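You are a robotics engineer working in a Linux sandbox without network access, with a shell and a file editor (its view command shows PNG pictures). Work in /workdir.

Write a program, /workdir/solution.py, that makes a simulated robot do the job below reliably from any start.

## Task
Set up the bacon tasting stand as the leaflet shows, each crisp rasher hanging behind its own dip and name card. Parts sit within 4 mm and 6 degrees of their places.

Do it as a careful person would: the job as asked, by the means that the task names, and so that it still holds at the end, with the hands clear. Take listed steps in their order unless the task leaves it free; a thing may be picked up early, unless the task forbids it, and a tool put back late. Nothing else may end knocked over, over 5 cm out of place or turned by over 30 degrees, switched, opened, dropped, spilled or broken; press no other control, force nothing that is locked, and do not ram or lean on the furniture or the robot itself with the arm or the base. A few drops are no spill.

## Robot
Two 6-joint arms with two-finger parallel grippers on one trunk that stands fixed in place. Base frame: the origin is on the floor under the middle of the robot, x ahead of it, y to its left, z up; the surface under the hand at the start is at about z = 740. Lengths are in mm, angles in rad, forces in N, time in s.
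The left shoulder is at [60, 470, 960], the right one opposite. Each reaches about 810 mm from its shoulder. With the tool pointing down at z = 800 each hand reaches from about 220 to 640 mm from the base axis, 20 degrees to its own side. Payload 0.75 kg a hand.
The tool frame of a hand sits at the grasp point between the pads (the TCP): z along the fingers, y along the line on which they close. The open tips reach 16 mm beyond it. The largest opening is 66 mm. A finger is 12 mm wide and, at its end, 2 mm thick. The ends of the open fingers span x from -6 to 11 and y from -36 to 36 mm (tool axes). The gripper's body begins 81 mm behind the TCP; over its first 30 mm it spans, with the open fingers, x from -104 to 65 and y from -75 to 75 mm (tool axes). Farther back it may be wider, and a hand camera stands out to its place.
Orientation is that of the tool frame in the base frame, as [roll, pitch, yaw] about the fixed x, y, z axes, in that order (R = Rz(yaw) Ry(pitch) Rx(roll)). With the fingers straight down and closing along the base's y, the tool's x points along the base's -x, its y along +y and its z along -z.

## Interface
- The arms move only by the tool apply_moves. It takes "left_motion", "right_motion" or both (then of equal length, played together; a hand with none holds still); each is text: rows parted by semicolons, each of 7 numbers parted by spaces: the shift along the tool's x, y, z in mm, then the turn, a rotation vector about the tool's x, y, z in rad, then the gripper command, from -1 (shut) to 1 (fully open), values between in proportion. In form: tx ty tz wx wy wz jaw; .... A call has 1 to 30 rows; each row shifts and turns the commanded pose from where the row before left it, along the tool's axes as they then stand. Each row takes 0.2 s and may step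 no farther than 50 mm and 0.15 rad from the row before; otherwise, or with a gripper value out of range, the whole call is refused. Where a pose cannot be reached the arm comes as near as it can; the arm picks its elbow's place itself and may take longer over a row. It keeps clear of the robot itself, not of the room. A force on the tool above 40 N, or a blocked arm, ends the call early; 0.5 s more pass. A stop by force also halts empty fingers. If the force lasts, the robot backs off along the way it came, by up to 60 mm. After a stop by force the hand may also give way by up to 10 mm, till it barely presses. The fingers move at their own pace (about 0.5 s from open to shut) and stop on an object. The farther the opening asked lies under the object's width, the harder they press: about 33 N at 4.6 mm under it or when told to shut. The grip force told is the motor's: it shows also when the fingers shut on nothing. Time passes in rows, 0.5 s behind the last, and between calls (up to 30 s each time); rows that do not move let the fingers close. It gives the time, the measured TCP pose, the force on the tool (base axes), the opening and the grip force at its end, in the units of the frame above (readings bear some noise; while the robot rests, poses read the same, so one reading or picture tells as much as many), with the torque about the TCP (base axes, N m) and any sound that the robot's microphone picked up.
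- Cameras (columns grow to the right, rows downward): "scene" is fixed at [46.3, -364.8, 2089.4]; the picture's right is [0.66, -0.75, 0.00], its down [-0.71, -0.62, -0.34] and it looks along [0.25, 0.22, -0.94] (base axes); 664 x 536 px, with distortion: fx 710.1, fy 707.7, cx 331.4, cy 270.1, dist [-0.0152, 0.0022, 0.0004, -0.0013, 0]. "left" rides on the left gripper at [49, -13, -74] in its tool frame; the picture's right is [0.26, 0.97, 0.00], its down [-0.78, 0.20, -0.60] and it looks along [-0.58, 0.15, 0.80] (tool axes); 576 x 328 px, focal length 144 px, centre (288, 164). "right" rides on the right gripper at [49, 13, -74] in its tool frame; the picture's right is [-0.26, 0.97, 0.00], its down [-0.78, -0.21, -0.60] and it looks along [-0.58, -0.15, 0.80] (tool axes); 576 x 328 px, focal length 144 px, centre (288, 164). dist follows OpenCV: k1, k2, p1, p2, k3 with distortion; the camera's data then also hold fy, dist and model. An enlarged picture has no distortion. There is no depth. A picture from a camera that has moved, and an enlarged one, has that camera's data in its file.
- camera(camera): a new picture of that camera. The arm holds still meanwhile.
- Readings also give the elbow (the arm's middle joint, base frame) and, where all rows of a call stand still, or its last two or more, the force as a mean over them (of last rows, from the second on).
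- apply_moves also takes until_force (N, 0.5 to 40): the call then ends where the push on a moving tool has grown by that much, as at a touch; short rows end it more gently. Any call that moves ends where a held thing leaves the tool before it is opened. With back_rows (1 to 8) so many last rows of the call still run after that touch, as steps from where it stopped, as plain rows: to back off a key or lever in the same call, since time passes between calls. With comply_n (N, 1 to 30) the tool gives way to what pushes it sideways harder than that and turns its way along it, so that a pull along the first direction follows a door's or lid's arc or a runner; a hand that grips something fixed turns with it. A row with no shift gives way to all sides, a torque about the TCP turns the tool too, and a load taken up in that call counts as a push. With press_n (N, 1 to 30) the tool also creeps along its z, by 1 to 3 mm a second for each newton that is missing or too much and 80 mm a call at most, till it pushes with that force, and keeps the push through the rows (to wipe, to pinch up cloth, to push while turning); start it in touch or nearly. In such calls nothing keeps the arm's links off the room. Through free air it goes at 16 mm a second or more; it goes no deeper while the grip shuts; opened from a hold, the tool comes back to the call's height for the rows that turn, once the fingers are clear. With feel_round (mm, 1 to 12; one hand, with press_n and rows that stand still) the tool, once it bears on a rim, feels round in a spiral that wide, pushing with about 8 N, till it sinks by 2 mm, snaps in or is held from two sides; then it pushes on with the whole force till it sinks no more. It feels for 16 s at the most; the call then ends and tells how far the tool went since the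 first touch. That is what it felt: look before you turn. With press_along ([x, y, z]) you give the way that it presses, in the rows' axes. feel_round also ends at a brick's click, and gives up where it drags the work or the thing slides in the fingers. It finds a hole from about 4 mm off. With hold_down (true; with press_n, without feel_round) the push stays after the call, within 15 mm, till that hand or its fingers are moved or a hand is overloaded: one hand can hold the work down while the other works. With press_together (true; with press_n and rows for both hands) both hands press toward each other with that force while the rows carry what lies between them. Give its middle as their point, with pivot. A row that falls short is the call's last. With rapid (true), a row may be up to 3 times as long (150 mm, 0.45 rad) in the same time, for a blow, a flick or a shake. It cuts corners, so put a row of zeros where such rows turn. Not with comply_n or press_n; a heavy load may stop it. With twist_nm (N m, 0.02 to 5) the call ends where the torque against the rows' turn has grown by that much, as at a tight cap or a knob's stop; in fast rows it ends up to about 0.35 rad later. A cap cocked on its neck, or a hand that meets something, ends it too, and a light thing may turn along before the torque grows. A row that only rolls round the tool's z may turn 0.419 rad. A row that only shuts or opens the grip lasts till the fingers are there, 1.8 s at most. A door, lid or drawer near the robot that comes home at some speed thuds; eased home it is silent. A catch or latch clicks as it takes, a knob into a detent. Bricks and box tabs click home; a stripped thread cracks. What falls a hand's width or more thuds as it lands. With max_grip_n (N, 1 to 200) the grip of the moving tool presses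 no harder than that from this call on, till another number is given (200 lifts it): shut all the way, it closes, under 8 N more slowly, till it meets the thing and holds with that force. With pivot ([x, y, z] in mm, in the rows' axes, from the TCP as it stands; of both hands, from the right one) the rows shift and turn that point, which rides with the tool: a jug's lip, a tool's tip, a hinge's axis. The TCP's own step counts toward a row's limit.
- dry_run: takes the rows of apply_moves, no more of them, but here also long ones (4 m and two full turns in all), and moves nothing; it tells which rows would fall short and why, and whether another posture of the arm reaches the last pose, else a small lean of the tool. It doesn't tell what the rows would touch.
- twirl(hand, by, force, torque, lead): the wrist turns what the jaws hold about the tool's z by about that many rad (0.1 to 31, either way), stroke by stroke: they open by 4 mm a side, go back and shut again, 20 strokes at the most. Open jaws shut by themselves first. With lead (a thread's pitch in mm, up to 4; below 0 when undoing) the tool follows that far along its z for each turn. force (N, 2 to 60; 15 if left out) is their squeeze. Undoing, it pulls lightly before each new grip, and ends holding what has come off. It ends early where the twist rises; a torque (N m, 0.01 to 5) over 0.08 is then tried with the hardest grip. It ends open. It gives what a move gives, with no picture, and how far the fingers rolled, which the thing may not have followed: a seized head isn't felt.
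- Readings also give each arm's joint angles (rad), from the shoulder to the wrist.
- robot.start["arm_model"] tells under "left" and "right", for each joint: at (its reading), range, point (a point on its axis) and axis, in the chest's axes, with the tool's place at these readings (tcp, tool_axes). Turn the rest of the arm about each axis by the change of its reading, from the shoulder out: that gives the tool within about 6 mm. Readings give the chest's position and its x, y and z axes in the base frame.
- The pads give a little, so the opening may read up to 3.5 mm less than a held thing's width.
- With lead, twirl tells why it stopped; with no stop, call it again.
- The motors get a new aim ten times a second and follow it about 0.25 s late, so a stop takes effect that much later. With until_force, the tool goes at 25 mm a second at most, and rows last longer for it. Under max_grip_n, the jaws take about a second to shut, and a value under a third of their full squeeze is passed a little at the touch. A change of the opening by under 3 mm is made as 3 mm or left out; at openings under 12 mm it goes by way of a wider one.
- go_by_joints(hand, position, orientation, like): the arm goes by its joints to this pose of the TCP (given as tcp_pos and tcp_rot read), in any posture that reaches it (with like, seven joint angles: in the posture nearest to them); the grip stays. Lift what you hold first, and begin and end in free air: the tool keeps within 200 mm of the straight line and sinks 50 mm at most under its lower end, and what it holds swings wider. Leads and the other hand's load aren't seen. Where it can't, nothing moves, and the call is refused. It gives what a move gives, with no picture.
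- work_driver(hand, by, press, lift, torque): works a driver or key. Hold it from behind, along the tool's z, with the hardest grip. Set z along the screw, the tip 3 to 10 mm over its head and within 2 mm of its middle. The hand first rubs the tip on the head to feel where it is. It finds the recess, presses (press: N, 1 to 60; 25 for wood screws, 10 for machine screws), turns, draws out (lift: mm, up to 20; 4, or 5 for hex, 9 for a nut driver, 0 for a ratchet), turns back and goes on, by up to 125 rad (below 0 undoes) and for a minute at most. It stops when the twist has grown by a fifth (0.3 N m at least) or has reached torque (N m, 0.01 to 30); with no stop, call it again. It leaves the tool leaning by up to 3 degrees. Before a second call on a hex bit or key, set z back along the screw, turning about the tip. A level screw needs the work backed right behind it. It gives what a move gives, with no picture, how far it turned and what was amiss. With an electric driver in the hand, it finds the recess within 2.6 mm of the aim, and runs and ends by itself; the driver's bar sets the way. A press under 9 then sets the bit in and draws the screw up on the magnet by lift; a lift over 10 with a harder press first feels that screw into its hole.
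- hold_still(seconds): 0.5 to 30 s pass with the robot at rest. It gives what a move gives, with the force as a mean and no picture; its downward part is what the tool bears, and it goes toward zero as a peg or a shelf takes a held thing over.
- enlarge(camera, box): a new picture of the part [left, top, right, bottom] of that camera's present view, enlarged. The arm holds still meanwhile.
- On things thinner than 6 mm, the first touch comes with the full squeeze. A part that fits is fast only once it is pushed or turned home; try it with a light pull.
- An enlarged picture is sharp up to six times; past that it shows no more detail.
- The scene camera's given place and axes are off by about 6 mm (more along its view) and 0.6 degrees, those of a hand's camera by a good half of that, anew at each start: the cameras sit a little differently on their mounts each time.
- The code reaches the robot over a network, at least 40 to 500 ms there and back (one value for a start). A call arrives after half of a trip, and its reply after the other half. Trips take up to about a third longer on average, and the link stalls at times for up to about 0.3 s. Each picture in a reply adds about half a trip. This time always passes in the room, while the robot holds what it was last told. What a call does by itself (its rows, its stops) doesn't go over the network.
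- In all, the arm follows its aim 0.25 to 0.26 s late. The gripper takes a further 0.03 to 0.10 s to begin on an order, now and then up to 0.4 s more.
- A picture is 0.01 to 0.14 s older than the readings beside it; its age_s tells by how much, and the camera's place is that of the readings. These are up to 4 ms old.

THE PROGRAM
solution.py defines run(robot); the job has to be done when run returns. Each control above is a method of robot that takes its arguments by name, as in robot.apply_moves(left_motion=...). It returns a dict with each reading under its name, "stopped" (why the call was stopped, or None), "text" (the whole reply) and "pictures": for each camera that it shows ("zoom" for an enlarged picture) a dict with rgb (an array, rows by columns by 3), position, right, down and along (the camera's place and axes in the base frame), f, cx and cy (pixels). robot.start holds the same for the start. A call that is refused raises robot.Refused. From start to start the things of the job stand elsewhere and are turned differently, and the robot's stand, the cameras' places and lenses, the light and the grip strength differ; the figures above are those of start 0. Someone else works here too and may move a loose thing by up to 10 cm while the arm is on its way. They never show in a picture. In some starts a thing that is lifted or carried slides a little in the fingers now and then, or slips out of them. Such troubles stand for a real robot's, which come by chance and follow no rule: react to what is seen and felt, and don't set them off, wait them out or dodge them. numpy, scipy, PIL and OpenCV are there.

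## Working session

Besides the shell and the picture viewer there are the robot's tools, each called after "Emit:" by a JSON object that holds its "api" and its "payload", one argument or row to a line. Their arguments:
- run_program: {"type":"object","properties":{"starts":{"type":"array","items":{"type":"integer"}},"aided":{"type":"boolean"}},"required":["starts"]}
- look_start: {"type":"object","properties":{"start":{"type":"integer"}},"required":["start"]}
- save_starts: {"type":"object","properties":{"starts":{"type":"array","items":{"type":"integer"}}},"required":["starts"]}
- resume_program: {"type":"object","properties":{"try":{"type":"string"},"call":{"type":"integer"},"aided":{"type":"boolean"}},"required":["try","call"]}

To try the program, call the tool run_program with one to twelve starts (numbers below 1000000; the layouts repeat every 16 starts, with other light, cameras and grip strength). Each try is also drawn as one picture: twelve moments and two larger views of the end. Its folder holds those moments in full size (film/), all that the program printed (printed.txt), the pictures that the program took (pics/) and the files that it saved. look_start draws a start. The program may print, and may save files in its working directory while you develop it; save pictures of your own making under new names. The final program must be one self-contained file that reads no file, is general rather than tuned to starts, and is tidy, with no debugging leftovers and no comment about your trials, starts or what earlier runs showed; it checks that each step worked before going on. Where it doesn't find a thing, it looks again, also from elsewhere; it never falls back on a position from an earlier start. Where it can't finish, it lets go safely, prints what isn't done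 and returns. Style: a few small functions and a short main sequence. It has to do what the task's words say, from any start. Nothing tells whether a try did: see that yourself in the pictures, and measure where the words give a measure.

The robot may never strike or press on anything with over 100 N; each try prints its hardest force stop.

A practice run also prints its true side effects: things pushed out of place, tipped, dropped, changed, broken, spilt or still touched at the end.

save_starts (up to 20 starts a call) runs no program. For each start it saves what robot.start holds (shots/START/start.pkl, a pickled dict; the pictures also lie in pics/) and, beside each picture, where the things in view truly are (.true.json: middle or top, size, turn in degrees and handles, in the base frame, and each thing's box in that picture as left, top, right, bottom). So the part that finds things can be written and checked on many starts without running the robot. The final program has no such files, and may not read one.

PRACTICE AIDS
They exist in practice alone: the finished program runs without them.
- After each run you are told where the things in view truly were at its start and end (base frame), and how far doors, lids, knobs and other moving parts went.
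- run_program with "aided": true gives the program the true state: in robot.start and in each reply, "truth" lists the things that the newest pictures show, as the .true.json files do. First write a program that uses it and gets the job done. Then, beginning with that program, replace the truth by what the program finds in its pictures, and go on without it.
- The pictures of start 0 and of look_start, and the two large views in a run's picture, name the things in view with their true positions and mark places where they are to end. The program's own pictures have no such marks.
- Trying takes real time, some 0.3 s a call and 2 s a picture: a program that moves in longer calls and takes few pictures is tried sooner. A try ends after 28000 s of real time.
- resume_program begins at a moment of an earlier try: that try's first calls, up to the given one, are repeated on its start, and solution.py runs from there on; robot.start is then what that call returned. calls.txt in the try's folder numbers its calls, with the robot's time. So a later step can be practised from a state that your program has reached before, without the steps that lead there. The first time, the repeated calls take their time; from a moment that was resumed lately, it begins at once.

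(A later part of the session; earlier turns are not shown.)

```bash
cd /workdir && cat src/e_world.py src/f_travel.py
```

```text
# ---------------------------------------------------------------- the table and what is on it

TABLE_TOP = [('table', np.eye(4), box((100, -1200, 0), (1400, 1200, TABLE)))]
TRUNK = [('trunk', np.eye(4), box((-120, -600, 780), (181, 600, 843)))]
RESTING, SEATED = (.5, .5, 3, 5, 5, 2), (1.5, 1.5, 1.5, 2.5, 2.5, 1)
RAIL_Z = SOCKET_Z + SHOULDER


class World:
    def __init__(self, robot):
        self.robot, self.arms = robot, [Arm(robot, 'left'), Arm(robot, 'right')]
        self.scene_lens = robot.start['pictures']['scene']
        self.scene_pose = matrix_of(self.scene_lens)
        self.fixtures = [Thing(kind) for kind in (STAND, LEAFLET, HOLDER, BLOCK, RACK)]
        self.stand, self.leaflet, holder, block, rack = self.fixtures
        self.rail = Thing(RAIL, goal=at(0, SOCKET_Y, RAIL_Z))
        cups, cards, rashers = ([Thing(kind, flavour, at(x, y, z)) for flavour, x in COLUMNS.items()] for kind, y, z in
                                ((CUP, WELL_Y, WELL_Z), (CARD, SLOT_Y, BOARD), (RASHER, SOCKET_Y, RAIL_Z + 12)))
        self.posts = posts = [Thing(POST, label, at(x, SOCKET_Y, SOCKET_Z)) for label, x in zip(('first', 'second'), SOCKETS)]
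        self.steps = [cups, cards, posts, [self.rail], rashers]
        self.parts = sum(self.steps, [])
        self.things = self.fixtures + self.parts
        self.stores = {CARD: [(holder, at(0, y, 12)) for y in HOLDER_SLOTS], POST: [(block, at(x, 0, 4)) for x in (-27, 27)],
                       RASHER: [(rack, at(x, 0, 116)) for x in (-93, -31, 31, 93)]}
        for step in (cards, posts, rashers):
            for part, seat in zip(step, self.stores[step[0].kind]):
                part.support, part.T, part.lost = *seat, step is not posts

    def bodies(self, *but):
        return TRUNK + [body for thing in self.things if thing.known and thing not in but for body in thing.bodies()]

    def obstacles(self, *but):
        return Bodies(self.bodies(*but) + TABLE_TOP)

    def shift(self, thing, T):
        """Gives a thing a new pose; what it bears goes along."""
        for part, seat in self.riders(thing):
            self.shift(part, T @ seat)
        thing.T = T

    def goal_seat(self, part):
        """The part's place as (support, pose on it)."""
        if part.kind is RASHER:
            return self.rail, at(carry(inv(self.rail.T) @ self.stand.T, part.goal[:3, 3])[0], 0, 12)
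        return self.stand, part.goal

    def free_seats(self, kind):
        """The places that are made for this kind of part and hold none."""
        ready = kind is not RASHER or self.is_placed(self.rail, 8)
        seats = [self.goal_seat(part) for part in self.parts if part.kind is kind and ready] + self.stores.get(kind, [])
        return [(support, seat) for support, seat in seats if support.known and not any(
            part.known and part.kind is kind and norm((part.T - support.T @ seat)[:3, 3]) < 20 for part in self.parts)]

    def is_placed(self, part, within=3.0):
        off = inv(self.stand.T @ part.goal) @ part.T
        square = not part.kind.period or abs(np.sin(yaw_of(off))) < 5 * DEG
        return part.known and self.stand.known and norm(off[:3, 3]) < within and lean_of(off) < 5 * DEG and square

    def riders(self, thing):
        """The parts that a thing bears, each with its pose on it."""
        return [(part, inv(thing.T) @ part.T) for part in self.parts if part.support is thing]

    def look(self, arm, points=None):
        picture = arm.snap(points)
        return View(picture, arm.tool @ arm.mount, fingers(arm.tool, arm.gap), self.bodies())

    def overview(self):
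        """The scene camera's view, put together from four enlarged quarters."""
        height, width = self.scene_lens['rgb'].shape[:2]
        rgb, first = np.zeros((2 * height, 2 * width, 3), np.uint8), None
        for x, y in grid((0, width), (0, height)).astype(int).tolist():
            tile = self.robot.enlarge(camera='scene', box=[x // 2, y // 2, (x + width) // 2, (y + height) // 2])['pictures']['zoom']
            first = first or tile
            s = first['f'] / tile['f']
            shift = [first[c] - .5 - s * (tile[c] - .5) - corner for c, corner in (('cx', x), ('cy', y))]
            rgb[y:y + height, x:x + width] = cv2.warpAffine(tile['rgb'], np.c_[s * np.eye(2), shift], (width, height),
                                                            flags=cv2.INTER_CUBIC, borderMode=cv2.BORDER_REPLICATE)
        return View(dict(first, rgb=rgb), self.scene_pose, bodies=self.bodies())


def discord(view, thing, T):
    """How far the colour at pose T is from that of the thing's flavour."""
    return norm(view.tint(thing, T) - thing.kind.palette[thing.label]) if thing.kind.palette else 0.0


def recheck(world, view, thing):
    """Renews the pose of a thing on the table if its place is in view; it is lost if it is not there."""
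    if len(view.edges(thing, thing.T)) > 0.4 * len(thing.kind.seen_from(view.T[:3, 3], thing.T)):
        found = fit([view], thing, levelled(thing.T), RESTING, 4)
        thing.lost = found.share < 0.5 or norm((found.T - thing.T)[:2, 3]) > 6 or discord(view, thing, found.T) > 0.35
        world.shift(thing, found.T)


def appraise(world, view, thing, T):
    """Fits a thing on the table and then what it bears; the share is for them all."""
    riders = world.riders(thing)
    view.bodies = Bodies(view.hands + world.bodies() + [body for part, seat in riders for body in part.bodies(T @ seat)])
    found = fit([view], thing, T, RESTING, 4)
    borne = [fit([view], part, found.T @ seat, SEATED, 3).share for part, seat in riders]
    return replace(found, share=(2 * found.share + np.mean(borne or found.share)) / 3)


def spot(world, view, things):
    """Looks in a view for lost things of one kind, in the seats for them and on the table."""
    first, kind, finds = things[0], things[0].kind, []
    view.bodies = Bodies(view.hands + world.bodies())
    tries = [(fit([view], first, support.T @ seat, SEATED, 3), support) for support, seat in world.free_seats(kind)]
    if kind.sketch:
        places = on_table(view, kind.sketched(world.riders(first)), Bodies(world.bodies()), 6 + 2 * len(things))
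        tries += [(appraise(world, view, first, nearby(view, kind.sketched(), T, 5 * kind.sketch[0])), None) for T in places]
    for found, support in sorted(tries, key=lambda tried: -tried[0].share):
        if found.share > (0.52 if kind.sketch else 0.35) and all(norm((found.T - T)[:3, 3]) > 20 for T, _ in finds):
            finds.append((found.T, support))
    finds = finds[:None if kind.palette else len(things)]
    costs = np.array([[discord(view, thing, T) + 0.1 * (support is not thing.support) for T, support in finds] for thing in things])
    for i, j in zip(*linear_sum_assignment(np.minimum(costs, 0.4))):
        if costs[i, j] < 0.4:
            world.shift(things[i], finds[j][0])
            things[i].support, things[i].lost = finds[j][1], False


def survey(world, view, things):
    """Checks that what stood on the table is still there, and looks for what is lost."""
    for thing in things:
        if thing.known and not thing.support:
            recheck(world, view, thing)
    for kind in dict.fromkeys(thing.kind for thing in things):
        wanted = [thing for thing in things if thing.kind is kind and thing.lost]
        if wanted:
            spot(world, view, wanted)


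# ---------------------------------------------------------------- getting about

CRUISE = TABLE + 240


def raised(arm, T, z):
    return arm.within_reach(at(0, 0, z - T[2, 3]) @ T) if z > T[2, 3] else T


def room(arm, T, obstacles):
    """The gap between the obstacles and the arm, with what it holds, at tool pose T."""
    return Bodies(arm.bodies(T, max(arm.opening, arm.gap)) + (arm.load.bodies(T @ arm.held) if arm.load else [])).gap(obstacles)


def beside(world, arm, T, shifts):
    """The pose moved to the camera's side by the first of these shifts that is in reach and clear."""
    poses = [arm.within_reach(T @ at(0, -arm.sign * shift)) for shift in shifts]
    return next((U for U in poses if arm.strain(U) < 0.05 and room(arm, U, world.obstacles(arm.load)) > 6), T)


def route(world, arm, goal):
    """The lowest safe way to a pose: up, round the shoulder and down. An empty hand keeps above all parts."""
    obstacles, start = world.obstacles(arm.load), arm.tool
    lowest = min(start[2, 3], goal[2, 3]) + 8 if arm.load else CRUISE
    for z in np.arange(lowest, 1160, 12):
        up, over = raised(arm, start, z), raised(arm, goal, z)
        arc = arm.arc(up, over)
        if all(room(arm, T, obstacles) > min(22, norm((T - start)[:3, 3]) / 3, norm((T - goal)[:3, 3]) / 3) and arm.strain(T) < 0.12 for T in arc):
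            return line(start, up, 25) + arc + line(over, goal, 25)
    raise Trouble('the %s arm has no free way' % arm.side)


def park(world, arm):
    if norm((arm.tool - arm.parked)[:3, 3]) > 60:
        arm.follow(route(world, arm, arm.parked))


def travel(world, arm, goal):
    for other in world.arms:
        if other is not arm:
            park(world, other)
    arm.follow(route(world, arm, goal))


def clear_view(world):
    for arm in world.arms:
        park(world, arm)
    return world.overview()


def look_round(world, things):
    """Surveys with the scene camera, and with the hands' cameras while something is missing."""
    survey(world, clear_view(world), things)
    for swing, arm in itertools.product((0.1, 0.5, 0.9), world.arms):
        if not all(thing.known for thing in things):
            travel(world, arm, arm.unpolar([-arm.sign * swing, 330, 70, 0, 0, -0.3]))
            survey(world, world.look(arm), [thing for thing in things if not thing.known])


# ---------------------------------------------------------------- calibration

LOOSE = (5, 5, 5, 30, 30, 30)
STAND_HALVES = [grid((0, x), (-95, 95), (0, 36)) for x in (-200, 200)]


def viewpoints(world, arm, count=8):
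    """Poses from which the hand's camera sees the stand well, as unlike one another as can be; the highest first."""
    swing, obstacles, good = arm.polar(world.stand.T)[0], world.obstacles(), []
    view, rim = View(arm.lens, arm.mount, fingers(np.eye(4), 66)), carry(world.stand.T, STAND_FACE[:, :3])
    for p in np.random.default_rng(0).uniform([swing - .5, 260, -100, -1.4, -.5, -.7], [swing + .5, 680, 40, 1.4, .5, .3], (1500, 6)):
        T = arm.unpolar(p)
        if arm.strain(T) < -0.1:
            good.append((view.shows(carry(inv(T), rim)).mean() / norm((T @ arm.mount - world.stand.T)[:3, 3]) ** 1.5, T, arm.angles_at(T)))
    good = [found for found in sorted(good, key=lambda found: -found[0])[:len(good) // 3] if Bodies(arm.bodies(found[1], 66)).gap(obstacles) > 40]
    picks = sorted(good, key=lambda found: -found[1][2, 3])[:1]
    while 0 < len(picks) < count:
        picks.append(max(good, key=lambda found: min(norm(found[2] - pick[2]) for pick in picks)))
    return [T for _, T, _ in picks]


def lock_on(view, stand):
    """The stand's pose in a view from a camera that may be aimed some degrees amiss."""
    found = fit([view], stand, stand.T, LOOSE, 8)
    if found.share < 0.8:
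        poses = [view.T @ pose(turn(aim)) @ inv(view.T) @ stand.T for aim in grid(*[spread(6, 3) * DEG] * 3)]
        likely = search(view, STAND, poses, grid(spread(32, 4), spread(32, 4), [0]), 3)[:6]
        found = best_of([found] + [fit([view], stand, T, LOOSE, 10) for T in likely])
    return found.T


def sighting(views, thing, T, predict):
    """The weighted misfit of predict(x), a thing's pose from the camera, to what the views show; none if they show little."""
    hand = thing is GRIPPER
    found = fit(views, thing, T, (1, 1, 1, 5, 5, 5) if hand else LOOSE, 1.5 if hand else 4)
    doubt = inv(found.certainty + 1e-6 * np.eye(6)) + np.diag(np.repeat([.5 * DEG, .2] if hand else [.1 * DEG, .4], 3)) ** 2
    back, weight = inv(found.T) @ views[0].T, inv(np.linalg.cholesky(doubt))
    return [lambda x: weight @ untwist(back @ predict(x))] * int(found.share > (0.8 if hand else 0.6))


class Calibration:
    """Fits the stand's pose and the errors of the cameras and arms to looks at the stand and the fingers."""
    DOUBT = np.r_[.02, 15, 15, [.01] * 3, 6, 6, 10, np.tile(np.repeat([.03, .03, .006, 4, .007, 2.5], 3), 2)]

    def __init__(self, world, scene):
        self.world, self.scene, self.rough, self.x = world, scene, levelled(world.stand.T), 0 * self.DOUBT
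        self.misfits = sighting([scene], world.stand, world.stand.T, lambda x: inv(scene.T @ twist(x[3:9])) @ self.stand(x))

    def stand(self, x):
        return self.rough @ at(x[1], x[2], 0, x[0])

    def build(self, arm, x):
        """An arm's joint zeros, camera mount and footing."""
        zeros, mount, footing = x[9:].reshape(2, 3, 6)[self.world.arms.index(arm)]
        return zeros, arm.given_mount @ twist(mount), at(*arm.shoulder) @ twist(footing)

    def see_fingers(self, arm):
        view = self.world.look(arm, carry(arm.tool, grid((-20, 20), (-55, 55), (-20, 20))))
        T = search(view, GRIPPER.kind, [arm.tool], grid(*[spread(12, 1.3)] * 3), 1)[0]
        return self.take_in(sighting([view], GRIPPER, T, lambda x: inv(self.build(arm, x)[1])))

    def see_stand(self, arm):
        T = lock_on(self.world.look(arm), self.world.stand)
        views, q = [self.world.look(arm, carry(T, half)) for half in STAND_HALVES], arm.q

        def predict(x):
            zeros, mount, footing = self.build(arm, x)
            return inv(footing @ forward(q + zeros) @ mount) @ self.stand(x)
        return self.take_in(sighting(views, self.world.stand, T, predict))

    def take_in(self, misfits, loss='soft_l1', rounds=4):
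        self.misfits += misfits
        self.x = least_squares(lambda x: np.concatenate([x / self.DOUBT] + [misfit(x) for misfit in self.misfits]), self.x,
                               x_scale=self.DOUBT, loss=loss, f_scale=2, max_nfev=rounds).x
        self.world.stand.T, self.world.scene_pose = self.stand(self.x), self.scene.T @ twist(self.x[3:9])
        for arm in self.world.arms:
            arm.zeros, arm.mount, arm.footing = self.build(arm, self.x)
        return len(misfits)


def calibrate(world):
    calibration = Calibration(world, clear_view(world))
    for arm in world.arms:
        fingers_seen, stands_seen = calibration.see_fingers(arm), 0
        for T in viewpoints(world, arm):
            travel(world, arm, T)
            fingers_seen += fingers_seen < 2 and calibration.see_fingers(arm)
            stands_seen += calibration.see_stand(arm)
        if stands_seen < 4:
            raise Trouble('the %s camera does not find the stand' % arm.side)
    calibration.take_in([], 'cauchy', 20)
    for thing in world.things[1:]:
        if not thing.support:
            world.shift(thing, levelled(world.scene_pose @ inv(calibration.scene.T) @ thing.T))
```

```bash
cd /workdir && cat src/g_plan.py src/h_work.py; cat build.sh dev/trailer.py dev/only.py dev/lib.py
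```

```text
# ---------------------------------------------------------------- planning

@dataclass
class Stance:
    """How an arm stands to a seat when it takes a part from it or puts one in."""
    arm: Arm
    support: Thing               # None for the table
    seat: np.ndarray             # on the support
    posture: np.ndarray          # the part's turn and lean in the seat
    grasp: np.ndarray            # the tool's pose on the part
    way: np.ndarray              # the shift that lifts the part clear
    corner: float                # the x of the corner that goes in first, or 0
    cost: float = 0

    @property
    def place(self):
        return self.support.T @ self.seat if self.support else self.seat

    @property
    def tool(self):
        return self.place @ self.posture @ self.grasp

    def above(self, height):
        """The tool's pose at this height on the way out."""
        return at(*self.way * height / self.way[2]) @ self.tool

    def entry(self, depth):
        """The tool's poses that lead the part in, from over the mouth. Corner first, it slides up to its end stop and is then laid level."""
        if not self.corner:
            return [self.above(depth + 4), self.above(depth - 6)]
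        pivot, side = self.place @ self.posture @ at(self.corner), np.sign(self.corner)
        return [pivot @ pose(ry(side * pitch * DEG), (side * slide, 0, height)) @ inv(pivot) @ self.tool
                for slide, height, pitch in ((-3, depth + 4, 7), (-3, 2.5, 7), (2, 2.5, 7), (1.5, 1, 0))]


def hover(stance, part, T):
    """The pose above tool pose T at which the open fingers are clear of the part."""
    return raised(stance.arm, T, stance.place[2, 3] + part.kind.top + 20 - TIP[2] * T[2, 2])


def clearance(stance, part, obstacles, neighbours):
    """The least room for the open hand on its way to the seat, and for the part on its way out."""
    T, bodies = stance.tool, stance.arm.bodies
    way_in = [T] + line(T, hover(stance, part, T), 40)
    room = min(Bodies(bodies(U, 66 if U is way_in[-1] else part.kind.opening)).gap(obstacles) for U in way_in)
    way_out = [stance.above(part.kind.lift / 2), stance.above(part.kind.lift), stance.entry(part.kind.depth)[1]]
    for U in way_out if room > 0 else ():
        room = min(room, Bodies(bodies(U, part.kind.width)).gap(obstacles), Bodies(part.bodies(U @ inv(stance.grasp))).gap(neighbours))
    return room


def stances(arm, kind, support, seat, grasp, putting):
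    """All stances within the arm's reach for one grasp, the easiest first."""
    (x, z, tilt), found = grasp, []
    G, pivot = at(x, 0, z) @ pose(ry(-tilt * DEG) @ DOWN) @ at(*-TIP), at(0, 0, min(z, 0) if putting else z)
    corners = {kind.corner * putting, -kind.corner * putting}
    for yaw, lean, slope, corner in grid(np.arange(0, 360, kind.period or 15) * DEG, kind.leans[putting], kind.slopes, corners):
        stance = Stance(arm, support, seat, at(yaw=yaw) @ pivot @ twist([lean * DEG, 0, 0, 0, 0, 0]) @ inv(pivot), G, None, corner)
        stance.way = rz(yaw_of(stance.place) + yaw) @ [slope, 0, 1] * kind.lift
        T = stance.tool
        strain = max(map(arm.strain, [T, stance.above(kind.lift)] + stance.entry(kind.depth)[:2 * bool(corner)]))
        if strain < 0:
            stance.cost = abs(tilt - kind.grasps[0][2]) / 30 + abs(lean) / 3 - 3 * slope + abs(arm.polar(T)[3]) / 2 + 8 * max(strain + .25, 0)
            found.append(stance)
    return sorted(found, key=lambda stance: stance.cost)


class Planner:
    """Finds the legs, each a (take, put) of stances, that bring a part to a seat."""

    def __init__(self, world, part):
        self.world, self.part, self.obstacles, self.known = world, part, world.obstacles(part), {}

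    def stance(self, arm, seat, grasp, putting):
        key = arm, seat[0], seat[1].tobytes(), grasp, putting
            best, neighbours = None, None
            for stance in stances(arm, self.part.kind, *seat, grasp, putting):
                if best and stance.cost > best.cost:
                    break
                neighbours = neighbours or Bodies(self.world.bodies(self.part, seat[0], *self.world.posts * (self.part.kind is RAIL)))
                room = clearance(stance, self.part, self.obstacles, neighbours)
                stance.cost += max(6 - room, 0) / 4
                if room > 1.2 and not (best and best.cost < stance.cost):
                    best = stance
            self.known[key] = best

    def leg(self, source, target):
        """The cheapest (cost, take, put) from one seat to another."""
        legs = [(np.inf, None, None)]
        for arm, grasp in itertools.product(self.world.arms, self.part.kind.grasps):
            take = self.stance(arm, source, grasp, False)
            put = take and self.stance(arm, target, grasp, True)
            if put:
                legs.append((2 + take.cost + put.cost, take, put))
        return min(legs, key=lambda leg: leg[0])

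    def stations(self):
        """Seats where the part may rest while the other hand comes, the most central first."""
        world, kind = self.world, self.part.kind
        spare = {CUP: [(None, at(x, y, TABLE)) for x, y in grid(np.arange(230, 560, 30), spread(150, 30))]
                 + [(world.stand, at(x, 50, BOARD)) for x in spread(120, 30)],
                 RAIL: [(None, at(x, y, TABLE, np.pi / 2)) for x, y in grid(np.arange(220, 400, 30), spread(100, 50))],
                 RASHER: [(world.rail, at(x, 0, 12)) for x in spread(130, 20)]}.get(kind, [])
        found = []
        for support, seat in spare + world.free_seats(kind):
            T = support.T @ seat if support else seat
            if Bodies(self.part.bodies(T)).gap(Bodies(world.bodies(self.part, support))) > 10:
                found.append((max(norm(T[:2, 3] - arm.shoulder[:2]) for arm in world.arms), support, seat))
        return [(support, seat) for _, support, seat in sorted(found, key=lambda station: station[0])[:12]]

    def first_leg(self):
        part = self.part
        source, target = (part.support, inv(part.support.T) @ part.T if part.support else part.T), self.world.goal_seat(part)
        best = self.leg(source, target)
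        for station in self.stations() if best[0] > 7 else []:
            onward = self.leg(station, target)[0]
            if onward < best[0]:
                cost, take, put = self.leg(source, station)
                best = min(best, (cost + onward, take, put), key=lambda leg: leg[0])
        if best[1] is None:
            raise Trouble('no hand can bring %s to its place' % part)
        return best[1:]


# ---------------------------------------------------------------- taking and putting

def close_views(world, arm, part, *poses):
    """The hand camera's whole view, and an enlarged one of the part at these poses."""
    points = np.vstack([carry(T, part.kind.corners) + shift for T in poses for shift in np.vstack([np.eye(3), -np.eye(3)]) * 10])
    return [world.look(arm), world.look(arm, points)]


def refit(world, views, thing, near):
    """Renews the pose of a thing and of what bears it, best at the point near; what is not there is lost."""
    if thing.support:
        refit(world, views, thing.support, near)
    T, doubt = (thing.T, SEATED) if thing.support else (levelled(thing.T, thing.T[2, 3]), RESTING)
    found = fit(views, thing, T, doubt, 3, pose(T[:3, :3], near))
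    if found.share < 0.8:
        found = best_of([found, fit(views, thing, nearby(views[0], thing.kind, T, 12), doubt, 3, pose(T[:3, :3], near))])
    if found.share < 0.45:
        thing.lost = True
        raise Trouble('%s is not where it was' % thing)
    world.shift(thing, found.T)


def inspect(world, arm, part):
    """Looks at a part from close by and renews its pose."""
    refit(world, close_views(world, arm, part, part.T), part, part.T[:3, 3])


def check_hold(arm, views):
    """Finds how the part lies in the fingers: as it was taken, unless it has plainly slid."""
    part, about = arm.load, arm.tool @ at(*TIP)
    kept, slid = (fit(views, part, part.T, doubt, reach, about) for doubt, reach in (((.4, .6, .4, .8, .3, .8), 2), ((.6, 6, .6, 4, .4, 4), 7)))
    found = slid if slid.share > kept.share + 0.1 else kept
    if found.share < 0.3:
        part.lost, arm.load = True, None
        raise Trouble('%s is not in the fingers' % part)
    part.T, arm.held = found.T, inv(arm.tool) @ found.T


def take(world, part, stance):
    arm, kind, expected = stance.arm, part.kind, stance.place
    arm.opening = 66
    travel(world, arm, beside(world, arm, hover(stance, part, stance.tool), kind.asides[0]))
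    inspect(world, arm, part)
    if world.is_placed(part):
        return
    spin = 0 if kind.period else yaw_of(inv(part.T) @ expected)
    stance = replace(stance, support=None, seat=part.T @ at(yaw=spin))
    if norm((stance.place - expected)[:3, 3]) > 15 or arm.strain(stance.tool) > 0.03:
        raise Trouble('%s has moved' % part)
    arm.opening = kind.opening
    arm.move(hover(stance, part, stance.tool))
    arm.move(stance.tool)
    arm.settle(stance.tool, 1.5)
    offset = untwist(inv(stance.tool) @ arm.tool) * [0, 1, 0, 1, 0, 1]
    arm.grip(0, kind.force)
    if abs(arm.gap + 1 - kind.width) > 4.5:
        raise Trouble('the fingers did not close on %s' % part)
    arm.load, arm.held, part.support = part, inv(stance.grasp @ twist(offset)), None
    arm.move(stance.above(kind.lift), 6)


def insert(world, stance):
    """Aims the held part at its seat and leads it in; tells whether it went in."""
    arm, part = stance.arm, stance.arm.load
    views = close_views(world, arm, part, part.T, stance.place)
    check_hold(arm, views)
    if stance.support:
        refit(world, views, stance.support, stance.place[:3, 3])
    stance.grasp = inv(arm.held)
    mouth, *inside = stance.entry(part.kind.depth)
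    arm.follow(line(arm.tool, at(0, 0, 4) @ mouth, 8) + [mouth])
    arm.settle(mouth, 0.9, arm.held[:3, 3])
    arm.follow([T for A, B in zip([arm.tool] + inside, inside) for T in line(A, B, 2.5)], learn=False)
    return arm.miss(inside[-1], arm.held[:3, 3])[2] < 3.5


def put(world, part, stance):
    arm, kind = stance.arm, part.kind
    stance.grasp = inv(arm.held)
    for attempt in range(4):
        if attempt:
            arm.move(stance.above(kind.lift), 6)
        travel(world, arm, beside(world, arm, stance.above(kind.lift), kind.asides[1]))
        if insert(world, stance):
            break
    else:
        arm.move(stance.above(kind.lift), 6)
        raise Trouble('%s does not go into its seat' % part)
    arm.move(stance.above(-0.5), 4, learn=False)
    arm.load, part.T, part.support = None, stance.place, stance.support
    arm.grip(kind.opening)
    arm.move(hover(stance, part, stance.tool))
    arm.opening = 66
    arm.move(beside(world, arm, arm.tool, kind.asides[0]))
    inspect(world, arm, part)


def bring(world, part):
    """Brings a part to its place, by way of a resting place where one hand cannot."""
    for _ in range(3):
        if not part.known:
            raise Trouble('%s is not in sight' % part)
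        source, target = Planner(world, part).first_leg()
        take(world, part, source)
        if source.arm.load:
            source.arm.origin = source
            put(world, part, target)
        if world.is_placed(part):
            return
    raise Trouble('%s does not stay in its place' % part)


def let_go(world):
    """Frees the hands; what one holds goes back where it came from."""
    for arm in world.arms:
        if arm.load:
            try:
                put(world, arm.load, arm.origin)
            except Trouble as trouble:
                print(trouble)
        if arm.load:
            arm.load.lost, arm.load = True, None
        if arm.opening == 0:
            arm.grip(min(arm.gap + 20, 66))


def do_step(world, step):
    """Brings each part of a step, the farthest first; one that gives trouble waits till the others are done."""
    queue = sorted(step, key=lambda part: -norm((world.stand.T @ part.goal - part.T)[:2, 3]))
    for _ in range(len(step) + 6):
        part = queue.pop(0)
        try:
            bring(world, part)
        except Trouble as trouble:
            print(trouble)
            queue.append(part)
            let_go(world)
            look_round(world, world.things)
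        if not queue:
            return
    raise Trouble('gave up on ' + ', '.join(map(str, queue)))


def run(robot):
    world = World(robot)
    try:
        survey(world, clear_view(world), world.things)
        if not world.stand.known:
            raise Trouble('the stand is not in sight')
        calibrate(world)
        look_round(world, world.things)
        for step in world.steps:
            do_step(world, step)
        clear_view(world)
    except Trouble as trouble:
        print(trouble)
    undone = [str(part) for part in world.parts if not world.is_placed(part)]
    print('not done: ' + ', '.join(undone) if undone else 'the stand is set up')
#!/bin/bash
cd /workdir; cat src/[a-z]_*.py > solution.py
[ "$1" = dev ] && cat dev/trailer.py >> solution.py
[ -n "$2" ] && cat "$2" >> solution.py
python -m py_compile solution.py && wc -l solution.py


# ======== development trailer
import pickle, time, builtins, traceback, os
np.set_printoptions(precision=1, suppress=True, linewidth=200)
DEV = dict(t=0, truth={}, n=0, calls=0, log=open('dev.txt', 'w'), cpu=time.process_time(), world=None)
TRUE_NAMES = {CUP: dict(maple='mustard cup', pepper='barbecue sauce cup', chilli='ketchup cup', herb='herb dip cup'),
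              CARD: {f: f + ' name card' for f in COLUMNS}, RASHER: {f: 'crisp %s rasher' % f for f in COLUMNS},
              STAND: {'': 'walnut tasting stand'}, RAIL: {'': 'bacon rail'}}
def say(*a):
    builtins.print('%6.1f #%d' % (DEV['t'], DEV['calls']), *a, file=DEV['log'], flush=True)
def print(*a):
    say('PRINT', *a); builtins.print('%.0f' % DEV['t'], *a)
def truth_of(thing):
    c = [t for t in DEV['truth'].get('all', []) if t['name'] == TRUE_NAMES.get(thing.kind, {}).get(thing.label) or (thing.kind is POST and 'post' in t['name'])]
    if not c: return ''
    mid = carry(thing.T, (thing.kind.corners[1:].min(0) + thing.kind.corners[1:].max(0)) / 2)
    t = min(c, key=lambda t: norm(mid - t['centre']))
    return 'est-true %s yaw %.1f tilt %s' % (mid - t['centre'], (yaw_of(thing.T) / DEG - t['yaw'] + 90) % 180 - 90 if thing.kind.period else 0, t.get('tilt'))
class Spy:
    def __init__(s, robot): s.r = robot; s.start = robot.start; s.Refused = robot.Refused
    def __getattr__(s, name):
        def call(**k):
            r = getattr(s.r, name)(**k); DEV['calls'] += 1
            DEV['t'] = r.get('time_s', DEV['t'])
            if r.get('truth'): DEV['truth']['all'] = r['truth']
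            odd = [l for l in r['text'].split('\n') if l.split(':')[0].split('_')[0] not in ('time', 'left', 'right', 'chest position', 'chest axes')] if name == 'apply_moves' else []
            odd = [l[:200] for l in odd if any(w in l.lower() for w in ('sound', 'short', 'stop', 'thud', 'click', 'crack', 'slip', 'left the'))]
            odd = [l for l in odd if not l.startswith('stops so far')]
            if odd or r.get('stopped'): say('REPLY', r.get('stopped'), odd)
            return r
        return call
def dev_picture(views, things, tag):
    ims = []
    for v in views:
        im = (255 * (np.clip(v.rgb, 0, 255) / 255) ** .65).astype(np.uint8); k = 1.5 if im.shape[1] < 700 else 1
        im = cv2.resize(im, None, fx=k, fy=k, interpolation=cv2.INTER_CUBIC)
        for thing in things:
            E = v.edges(thing, thing.T)
            if len(E):
                u, _ = v.normals(E, thing.T); m, n, f = v.match(E, thing.T, 2)
                for a, b, c in zip(u, m, f): cv2.circle(im, tuple((((a + .5) * k - .5) * 16).astype(int)), 16, (0, 255, 0) if c and norm(a - b) < 1.2 else (255, 0, 255), -1, cv2.LINE_AA, 4)
        ims.append(im)
    DEV['n'] += 1; name = 'v%03d_%s' % (DEV['n'], tag.replace('the ', '').replace(' ', '_'))
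    cv2.imwrite(name + '.jpg', np.hstack(ims)[:, :, ::-1], [1, 85])
    w = DEV['world']
    pickle.dump(dict(views=[dict(rgb=cv2.imencode('.png', v.raw)[1], f=v.f, cx=v.centre[0] + .5, cy=v.centre[1] + .5, T=v.T, hands=getattr(v, 'handpose', None)) for v in views],
                     things=[(t.kind.name, t.label, t.T, t.known, w.things.index(t.support) if t.support else None) for t in w.things], truth=DEV['truth'].get('all')), open(name + '.pkl', 'wb'))
    return name
_init = View.__init__
def _view_init(s, picture, *a, **k): _init(s, picture, *a, **k); s.raw = picture['rgb']
View.__init__ = _view_init
_look = World.look
def _wlook(s, arm, *a):
    v = _look(s, arm, *a); v.handpose = (arm.tool, arm.gap); DEV['views'] = (DEV.get('views', []) + [v])[-2:]; return v
World.look = _wlook
_fit = fit
def fit(views, thing, T, doubt, reach, about=None):
    r = _fit(views, thing, T, doubt, reach, about); share, U = r.share, r.T
    if DEV.get('verbose'):
        ref = T if about is None else about; d = inv(ref) @ U @ inv(T) @ ref
        say('     fit %s %.2f' % (thing, share), d[:3, 3], rotvec(d[:3, :3]) / DEG)
    return r
def traced(name, before=None, after=None, verbose=False):
    f = globals()[name]
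    def g(*a, **k):
        if before: before(*a)
        old = DEV.get('verbose'); DEV['verbose'] = verbose or old; r = None
        try:
            r = f(*a, **k); return r
        finally:
            DEV['verbose'] = old
            if after:
                try: after(r, *a)
                except Exception: say(traceback.format_exc())
    globals()[name] = g
def off(w, part):
    d = inv(w.stand.T @ part.goal) @ part.T; return 'off %s lean %.1f' % (d[:3, 3], lean_of(d) / DEG)
def desc(s): return '%s corner %.0f tilt %.0f lean %.0f slope %.1f cost %.1f at %s on %s' % (s.arm.side, s.corner, np.arccos(-s.grasp[2, 2]) / DEG, lean_of(s.posture) / DEG, norm(s.way[:2]) / s.way[2], s.cost, s.place[:3, 3], s.support)
traced('inspect', None, lambda r, w, arm, p: say('  inspect', p, dev_picture(DEV['views'], [p] + [p.support] * bool(p.support), 'inspect ' + str(p)), truth_of(p), off(w, p)), True)
def _hold_before(arm, views): DEV['held'] = arm.load
traced('check_hold', _hold_before, lambda r, arm, views: say('  hold gap %.1f' % arm.gap, truth_of(DEV['held']), dev_picture(views, [DEV['held']], 'hold ' + str(DEV['held'])) if not arm.load else ''), True)
def _refit_after(r, w, views, thing, near):
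    load = [a.load for a in w.arms if a.load]
    if load and thing.kind is not load[0].kind: say('  aim', truth_of(thing), dev_picture(views, load + [thing], 'aim ' + str(load[0])))
traced('refit', None, _refit_after, True)
traced('insert', None, lambda r, w, s: say('  insert', r, s.arm.load and (s.arm.miss(s.entry(s.arm.load.kind.depth)[-1], s.arm.held[:3, 3]), truth_of(s.arm.load))))
traced('take', lambda w, p, s: say('TAKE', p, desc(s), 'cpu %.0f' % time.process_time()))
traced('put', lambda w, p, s: say('PUT', p, desc(s)))
traced('survey', None, lambda r, w, v, things: say('SURVEY', dev_picture([v], [t for t in things if t.known], 'survey'), 'lost', [str(t) for t in things if not t.known], *['\n      %s %s' % (t, truth_of(t)) for t in things if t.known and t.kind in (STAND, RAIL, CUP)]))
traced('calibrate', None, lambda r, w: say('CALIBRATED', *[(a.zeros / DEG, rotvec((inv(a.given_mount) @ a.mount)[:3, :3]) / DEG, (inv(a.given_mount) @ a.mount)[:3, 3], untwist(inv(at(*a.shoulder)) @ a.footing) / np.repeat([DEG, 1], 3)) for a in w.arms], truth_of(w.stand)))
_sighting = sighting
DEV['sight'] = []
def sighting(views, thing, T, predict):
    f = _fit(views, thing, T, *(((1, 1, 1, 5, 5, 5), 1.5) if thing is GRIPPER else (LOOSE, 4))); old = thing.T; thing.T = f.T; d = inv(old) @ f.T
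    say('  cal %s %.2f' % (thing, f.share), d[:3, 3], rotvec(d[:3, :3]) / DEG, 'cam', views[0].T[:3, 3], 'f', [round(v.f) for v in views], dev_picture(views, [thing], 'cal') if DEV.get('calpics') else ''); thing.T = old
    DEV['sight'].append((thing.kind.name, f.share, inv(views[0].T) @ f.T, f.certainty, [(a.q, a.given_mount) for a in DEV['world'].arms], views[0].T))
    return _sighting(views, thing, T, predict)
DEV['servo'] = []
_follow = Arm.follow
def _afollow(s, poses, learn=True):
    rec = dict(side=s.side, t=DEV['t'], start=s.q.copy(), want=s.angles_at(poses[-1]), lag=np.c_[s.bias, s.play], load=str(s.load), learn=learn, n=len(poses), before=s.command)
    _follow(s, poses, learn); rec.update(q=s.q.copy(), cmd=s.command, aim=s.aim, way=s.way); DEV['servo'].append(rec)
Arm.follow = _afollow
_move = Arm.move
def _amove(s, T, *a, **k):
    try: _move(s, T, *a, **k)
    finally: say('       move z %.0f miss' % T[2, 3], s.miss(T, s.held[:3, 3] if s.load else TIP), rotvec(s.tool[:3, :3] @ T[:3, :3].T) / DEG, 'strain %.2f' % s.strain(T))
Arm.move = _amove
_winit = World.__init__
def _world_init(s, robot): _winit(s, robot); DEV['world'] = s
World.__init__ = _world_init
_run = run
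def run(robot):
    try: _run(Spy(robot))
    except Exception as e: print(repr(e) if 'enough' in repr(e) else traceback.format_exc()[-700:])
    pickle.dump(dict(servo=DEV['servo'], sight=DEV['sight'], truth=DEV['truth'].get('all')), open('log.pkl', 'wb'))
    say('END cpu %.0f' % time.process_time())

DEV['troubles']=0
_let=let_go
class Enough(Exception):pass
def let_go(w):
    DEV['troubles']+=1
    _let(w)
    if DEV['troubles']>2:raise Enough()
_do=do_step
def do_step(w,step):
    x=[t for t in w.robot.start['truth'] if 'stand' in t['name']][0]['centre'][0]
    early=round(x) in EARLY
    DEV['troubles']=0
    if (step[0].kind in (CUP,CARD))==early:
        try:_do(w,step)
        except Enough:
            print('enough of',step[0].kind.name)
            if step[0].kind in (POST,RAIL):raise Trouble('enough')
EARLY=(418,489,377,523,488,399)
# the program's parts, for offline work
import glob,time
from util import *
exec(''.join(open(f).read() for f in sorted(glob.glob('/workdir/src/[a-z]_*.py'))))
def overlay(view,thing,T,im=None,reach=2):
    im=gam(np.clip(view.rgb,0,255)) if im is None else im
    E=view.edges(thing,T)
    if len(E):
        u,_=view.normals(E,T);m,n,f=view.match(E,T,reach)
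        for a,b,c in zip(u,m,f):cv2.circle(im,tuple((a*16).astype(int)),14,(0,255,0) if c and norm(a-b)<1.2 else (255,0,255),-1,cv2.LINE_AA,4)
    return im
def crop(view,thing,T,size=(400,300),reach=2,label=''):
    E=np.vstack(thing.kind.edges(carry(inv(T),view.T[:3,3])));u=view.pixels(carry(T,E[:,:3]));u=np.clip(u,0,view.rgb.shape[1::-1])
    c=(u.min(0)+u.max(0))/2;s=min(np.array(size)/(np.ptp(u,axis=0)*1.2+20));A=np.array([[s,0,size[0]/2-s*c[0]],[0,s,size[1]/2-s*c[1]]])
    im=cv2.warpAffine(gam(np.clip(view.rgb,0,255)),A,size,flags=cv2.INTER_CUBIC);E=view.edges(thing,T)
    if len(E):
        u,_=view.normals(E,T);m,n,f=view.match(E,T,reach)
        for a,b,k in zip(u,m,f):cv2.circle(im,tuple(((a*s+A[:,2])*16).astype(int)),16,(0,255,0) if k and norm(a-b)<1.2 else (255,0,255),-1,cv2.LINE_AA,4)
    cv2.putText(im,label,(4,16),0,.5,(255,255,0),1,cv2.LINE_AA);return im
KINDS={k.name:k for k in (STAND,LEAFLET,RACK,HOLDER,BLOCK,CUP,CARD,POST,RAIL,RASHER)}
def saved(run,n):
    f=glob.glob(f'/workdir/runs/{run}/v{n:03d}_*.pkl')[0];d=pickle.load(open(f,'rb'));things=[]
    for name,label,T,known,sup in d['things']:
        t=Thing(KINDS[name],label);t.T,t.lost=T,not known;things.append(t)
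    for t,x in zip(things,d['things']):t.support=None if x[4] is None else things[x[4]]
    B=TRUNK+[b for t in things if t.known for b in t.bodies()]
    views=[View(dict(v,rgb=cv2.imdecode(v['rgb'],1)),v['T'],fingers(*v['hands']) if v['hands'] else [],B) for v in d['views']]
    return views,things,d['truth']
def show(views,things,name='a',k=1.5):
    ims=[]
    for v in views:
        im=cv2.resize(gam(np.clip(v.rgb,0,255)),None,fx=k,fy=k,interpolation=cv2.INTER_CUBIC)
        for thing in things:
            E=v.edges(thing,thing.T)
            if len(E):
                u,_=v.normals(E,thing.T);m,n,f=v.match(E,thing.T,2)
                for a,b,c in zip(u,m,f):cv2.circle(im,tuple((((a+.5)*k-.5)*16).astype(int)),16,(0,255,0) if c and norm(a-b)<1.2 else (255,0,255),-1,cv2.LINE_AA,4)
        ims.append(im)
    if name:sheet(ims,2,name)
    return ims
```

View /workdir/start0/pics/000_scene.png

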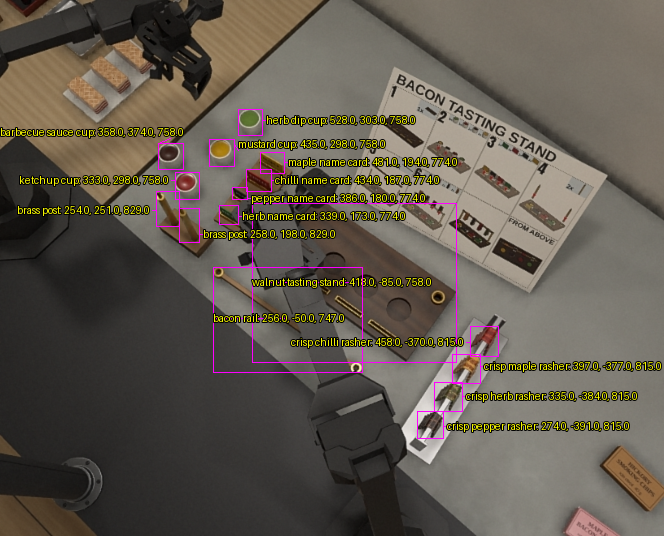

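```bash
cd /workdir && ls runs | tail -20; ls runs/022_start7 | head -50; for s in 0 1 3 8 10 11 2 4 5 6 7 13; do echo "== $s"; cat runs/022_start$s/printed.txt | head -20; done; cat dev/seg.sh dev/g3.py dev/t_plan.py; ls shots dev
```

```text
020_start1
020_start10
020_start3
020_start5
020_start8
021_start0
021_start1
021_start3
022_start0
022_start1
022_start10
022_start11
022_start13
022_start2
022_start3
022_start4
022_start5
022_start6
022_start7
022_start8
calls.txt
dev.txt
film
film.png
log.pkl
pics
printed.txt
solution.py
v001_survey.jpg
v001_survey.pkl
v002_survey.jpg
v002_survey.pkl
v003_inspect_second_post.jpg
v003_inspect_second_post.pkl
v004_aim_second_post.jpg
v004_aim_second_post.pkl
v005_inspect_second_post.jpg
v005_inspect_second_post.pkl
v006_survey.jpg
v006_survey.pkl
v007_survey.jpg
v007_survey.pkl
v008_survey.jpg
v008_survey.pkl
v009_survey.jpg
v009_survey.pkl
v010_survey.jpg
v010_survey.pkl
v011_survey.jpg
v011_survey.pkl
v012_inspect_first_post.jpg
v012_inspect_first_post.pkl
v013_aim_first_post.jpg
v013_aim_first_post.pkl
v014_inspect_first_post.jpg
v014_inspect_first_post.pkl
v015_inspect_first_post.jpg
v015_inspect_first_post.pkl
v016_aim_first_post.jpg
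v016_aim_first_post.pkl
v017_inspect_first_post.jpg
v017_inspect_first_post.pkl
v018_inspect_first_post.jpg
v018_inspect_first_post.pkl
v019_aim_first_post.jpg
v019_aim_first_post.pkl
v020_aim_first_post.jpg
v020_aim_first_post.pkl
v021_aim_first_post.jpg
v021_aim_first_post.pkl
== 0
439 the left arm was stopped: stopped in row 9 (left hand): the held thing left the tool; the commanded pose is now the measured one
603 the pepper cup is not in sight
711 the pepper cup is not in sight
711 enough of cup
750 the herb card is not in the fingers
936 the pepper card does not go into its seat
1001 the pepper card does not go into its seat
1208 the maple card does not go into its seat
1258 enough of card
1271 not done: the pepper cup, the maple card, the pepper card, the first post, the second post, the rail, the maple rasher, the pepper rasher, the chilli rasher, the herb rasher
== 1
772 the herb card does not stay in its place
1159 not done: the first post, the second post, the rail, the maple rasher, the pepper rasher, the chilli rasher, the herb rasher
== 3
392 the chilli cup is not where it was
698 the herb card is not in the fingers
804 no hand can bring the maple card to its place
890 the herb card is not in the fingers
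893 enough of card
905 not done: the maple card, the herb card, the first post, the second post, the rail, the maple rasher, the pepper rasher, the chilli rasher, the herb rasher
== 8
1122 the herb card is not where it was
1183 the herb card has moved
1200 no hand can bring the herb card to its place
1200 enough of card
1200 not done: the herb card, the first post, the second post, the rail, the maple rasher, the pepper rasher, the chilli rasher, the herb rasher
== 10
321 the right arm was stopped: stopped in row 5 (right hand): the held thing left the tool; the commanded pose is now the measured one
447 the chilli cup is not where it was
669 the herb cup is not in sight
669 enough of cup
770 the herb card is not in the fingers
1007 the herb card is not in the fingers
1110 the herb card is not in sight
1110 enough of card
1119 not done: the chilli cup, the herb cup, the herb card, the first post, the second post, the rail, the maple rasher, the pepper rasher, the chilli rasher, the herb rasher
== 11
855 not done: the first post, the second post, the rail, the maple rasher, the pepper rasher, the chilli rasher, the herb rasher
== 2
373 the stand is not where it was
549 the maple rasher has moved
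655 the rail is not where it was
763 the rail is not where it was
782 the chilli rasher is not where it was
782 enough of rasher
796 not done: the maple cup, the pepper cup, the chilli cup, the herb cup, the maple card, the pepper card, the chilli card, the herb card, the rail, the maple rasher, the pepper rasher, the chilli rasher, the herb rasher
== 4
366 the second post does not go into its seat
423 the second post does not go into its seat
669 the first post does not stay in its place
768 the second post is not in sight
768 enough of post
768 enough
768 not done: the maple cup, the pepper cup, the chilli cup, the herb cup, the maple card, the pepper card, the chilli card, the herb card, the first post, the second post, the rail, the maple rasher, the pepper rasher, the chilli rasher, the herb rasher
== 5
444 the second post does not stay in its place
745 no hand can bring the maple rasher to its place
805 the rail is not where it was
976 no hand can bring the chilli rasher to its place
976 enough of rasher
991 not done: the maple cup, the pepper cup, the chilli cup, the herb cup, the maple card, the pepper card, the chilli card, the herb card, the rail, the maple rasher, the pepper rasher, the chilli rasher, the herb rasher
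== 6
326 the second post is not in the fingers
566 the first post does not go into its seat
608 the second post is not where it was
608 enough of post
608 enough
608 not done: the maple cup, the pepper cup, the chilli cup, the herb cup, the maple card, the pepper card, the chilli card, the herb card, the first post, the second post, the rail, the maple rasher, the pepper rasher, the chilli rasher, the herb rasher
== 7
315 the second post is not where it was
582 the first post does not go into its seat
637 the second post is not where it was
637 enough of post
637 enough
637 not done: the maple cup, the pepper cup, the chilli cup, the herb cup, the maple card, the pepper card, the chilli card, the herb card, the first post, the second post, the rail, the maple rasher, the pepper rasher, the chilli rasher, the herb rasher
== 13
701 the rail is not where it was
824 no hand can bring the herb rasher to its place
879 no hand can bring the chilli rasher to its place
879 enough of rasher
892 not done: the maple cup, the pepper cup, the chilli cup, the herb cup, the maple card, the pepper card, the chilli card, the herb card, the rail, the maple rasher, the pepper rasher, the chilli rasher, the herb rasher
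#!/bin/bash
# seg.sh run from to [pattern to drop]
awk -v a=$2 -v b=$3 '$1+0>=a && $1+0<=b' /workdir/runs/$1/dev.txt | grep -Ev "${4:-zzzz}" | sed 's/the //g; s/est-true/e-t/; s/  */ /g; s/\[ /[/g' | cut -c1-190
import re,glob,sys,numpy as np
np.set_printoptions(precision=1,suppress=True)
vec=lambda l:np.array(re.search(r'est-true \[([^\]]*)\]',l).group(1).split(),float)
for f in sorted(glob.glob(f'/workdir/runs/{sys.argv[1]}_*/dev.txt')):
    L=open(f).read().split('\n');out=[];first=False
    for i,l in enumerate(L):
        if ' PUT ' in l:name=' '.join(l.split('PUT the ')[1].split()[:2]);first=True;tilt=re.search(r'tilt (\d+)',l).group(1);on=l.split(' on ')[-1]
        if ' hold gap' in l and first and 'est-true' in l:
            first=False;aim=[m for m in L[i:i+5] if ' aim ' in m and 'est-true' in m]
            if aim and 'stand' in on+'stand'*('rail' in on):out.append('%s t%s g%s %s/%s'%(name,tilt,re.search(r'gap (\S+)',l).group(1),vec(l)-vec(aim[0]),re.search(r'tilt (\S+)',l).group(1)))
    print(f.split('/')[-2],'; '.join(out).replace('  ',' ').replace('[ ','['))
from s4 import *
import sys,json,os
class Rob:
    def __init__(s,k):s.start=pickle.load(open(f'../shots/{k}/start.pkl','rb'))
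def world_of(k):
    w=World(Rob(k));L=truth_things(k)
    for t in w.things:
        if t.kind is LEAFLET:t.T=pickle.load(open('../tmp/leaf%d.pkl'%k,'rb'))
        else:
            u=[u for u in L if u.kind is t.kind and (u.label==t.label or t.kind is POST)][0];L.remove(u);t.T=u.T
        t.lost=False
    return w
if __name__=='__main__':
  for k in map(int,sys.argv[1:]):
    w=world_of(k);msg='';t0=time.time()
    for step in w.steps:
        queue=list(step);fails=0
        queue.sort(key=lambda p:-norm((w.stand.T@p.goal)[:2,3]-p.T[:2,3]))
        while queue and fails<6:
            p=queue.pop(0)
            try:
                m=''
                for leg in range(3):
                    a,b=Planner(w,p).first_leg();p.T,p.support=b.place,b.support
                    m+=' %s%d%s(%.0f+%.0f)'%(a.arm.side[0].upper(),round(np.arccos(-a.grasp[2,2])/DEG),''.join('~%.0f'%(lean_of(s.posture)/DEG) for s in (a,b)) if lean_of(a.posture)+lean_of(b.posture)>.01 else '',a.cost,b.cost)
                    if w.is_placed(p):break
                msg+=' |'+p.label[:2]+m
            except Trouble as e:msg+=' | NO '+p.label;queue.append(p);fails+=1
        msg+=' ##'
    print(k,'%.0fs'%(time.time()-t0),msg.rstrip(),flush=True)
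dev:
ba.py
cal1.py
cal10.py
cal2.py
cal3.py
cal4.py
cal5.py
cal6.py
cal7.py
cal8.py
cal9.py
dyn.py
dyn2.py
f1.py
f2.py
f3.py
f4.py
fit0.py
g1.py
g2.py
g3.py
g4.py
g5.py
h1.py
kin0.py
lay.py
lib.py
only.py
p_servo.py
p_survey.py
plib.py
plot.py
probe_geo.py
s1.py
s2.py
s3.py
s4.py
seg.sh
shape.py
sv1.py
sv10.py
sv2.py
sv3.py
sv4.py
sv5.py
sv6.py
sv7.py
sv8.py
sv9.py
t2.py
t3.py
t4.py
t5.py
t_plan.py
t_survey.py
t_view.py
trailer.py
util.py
v1.py
v10.py
v11.py
v12.py
v13.py
v2.py
v3.py
v4.py
v5.py
v6.py
v7.py
v8.py
v9.py
views.py

shots:
0
1
10
11
12
13
14
15
16
17
2
26
29
3
32
33
4
42
45
5
6
7
8
9
```

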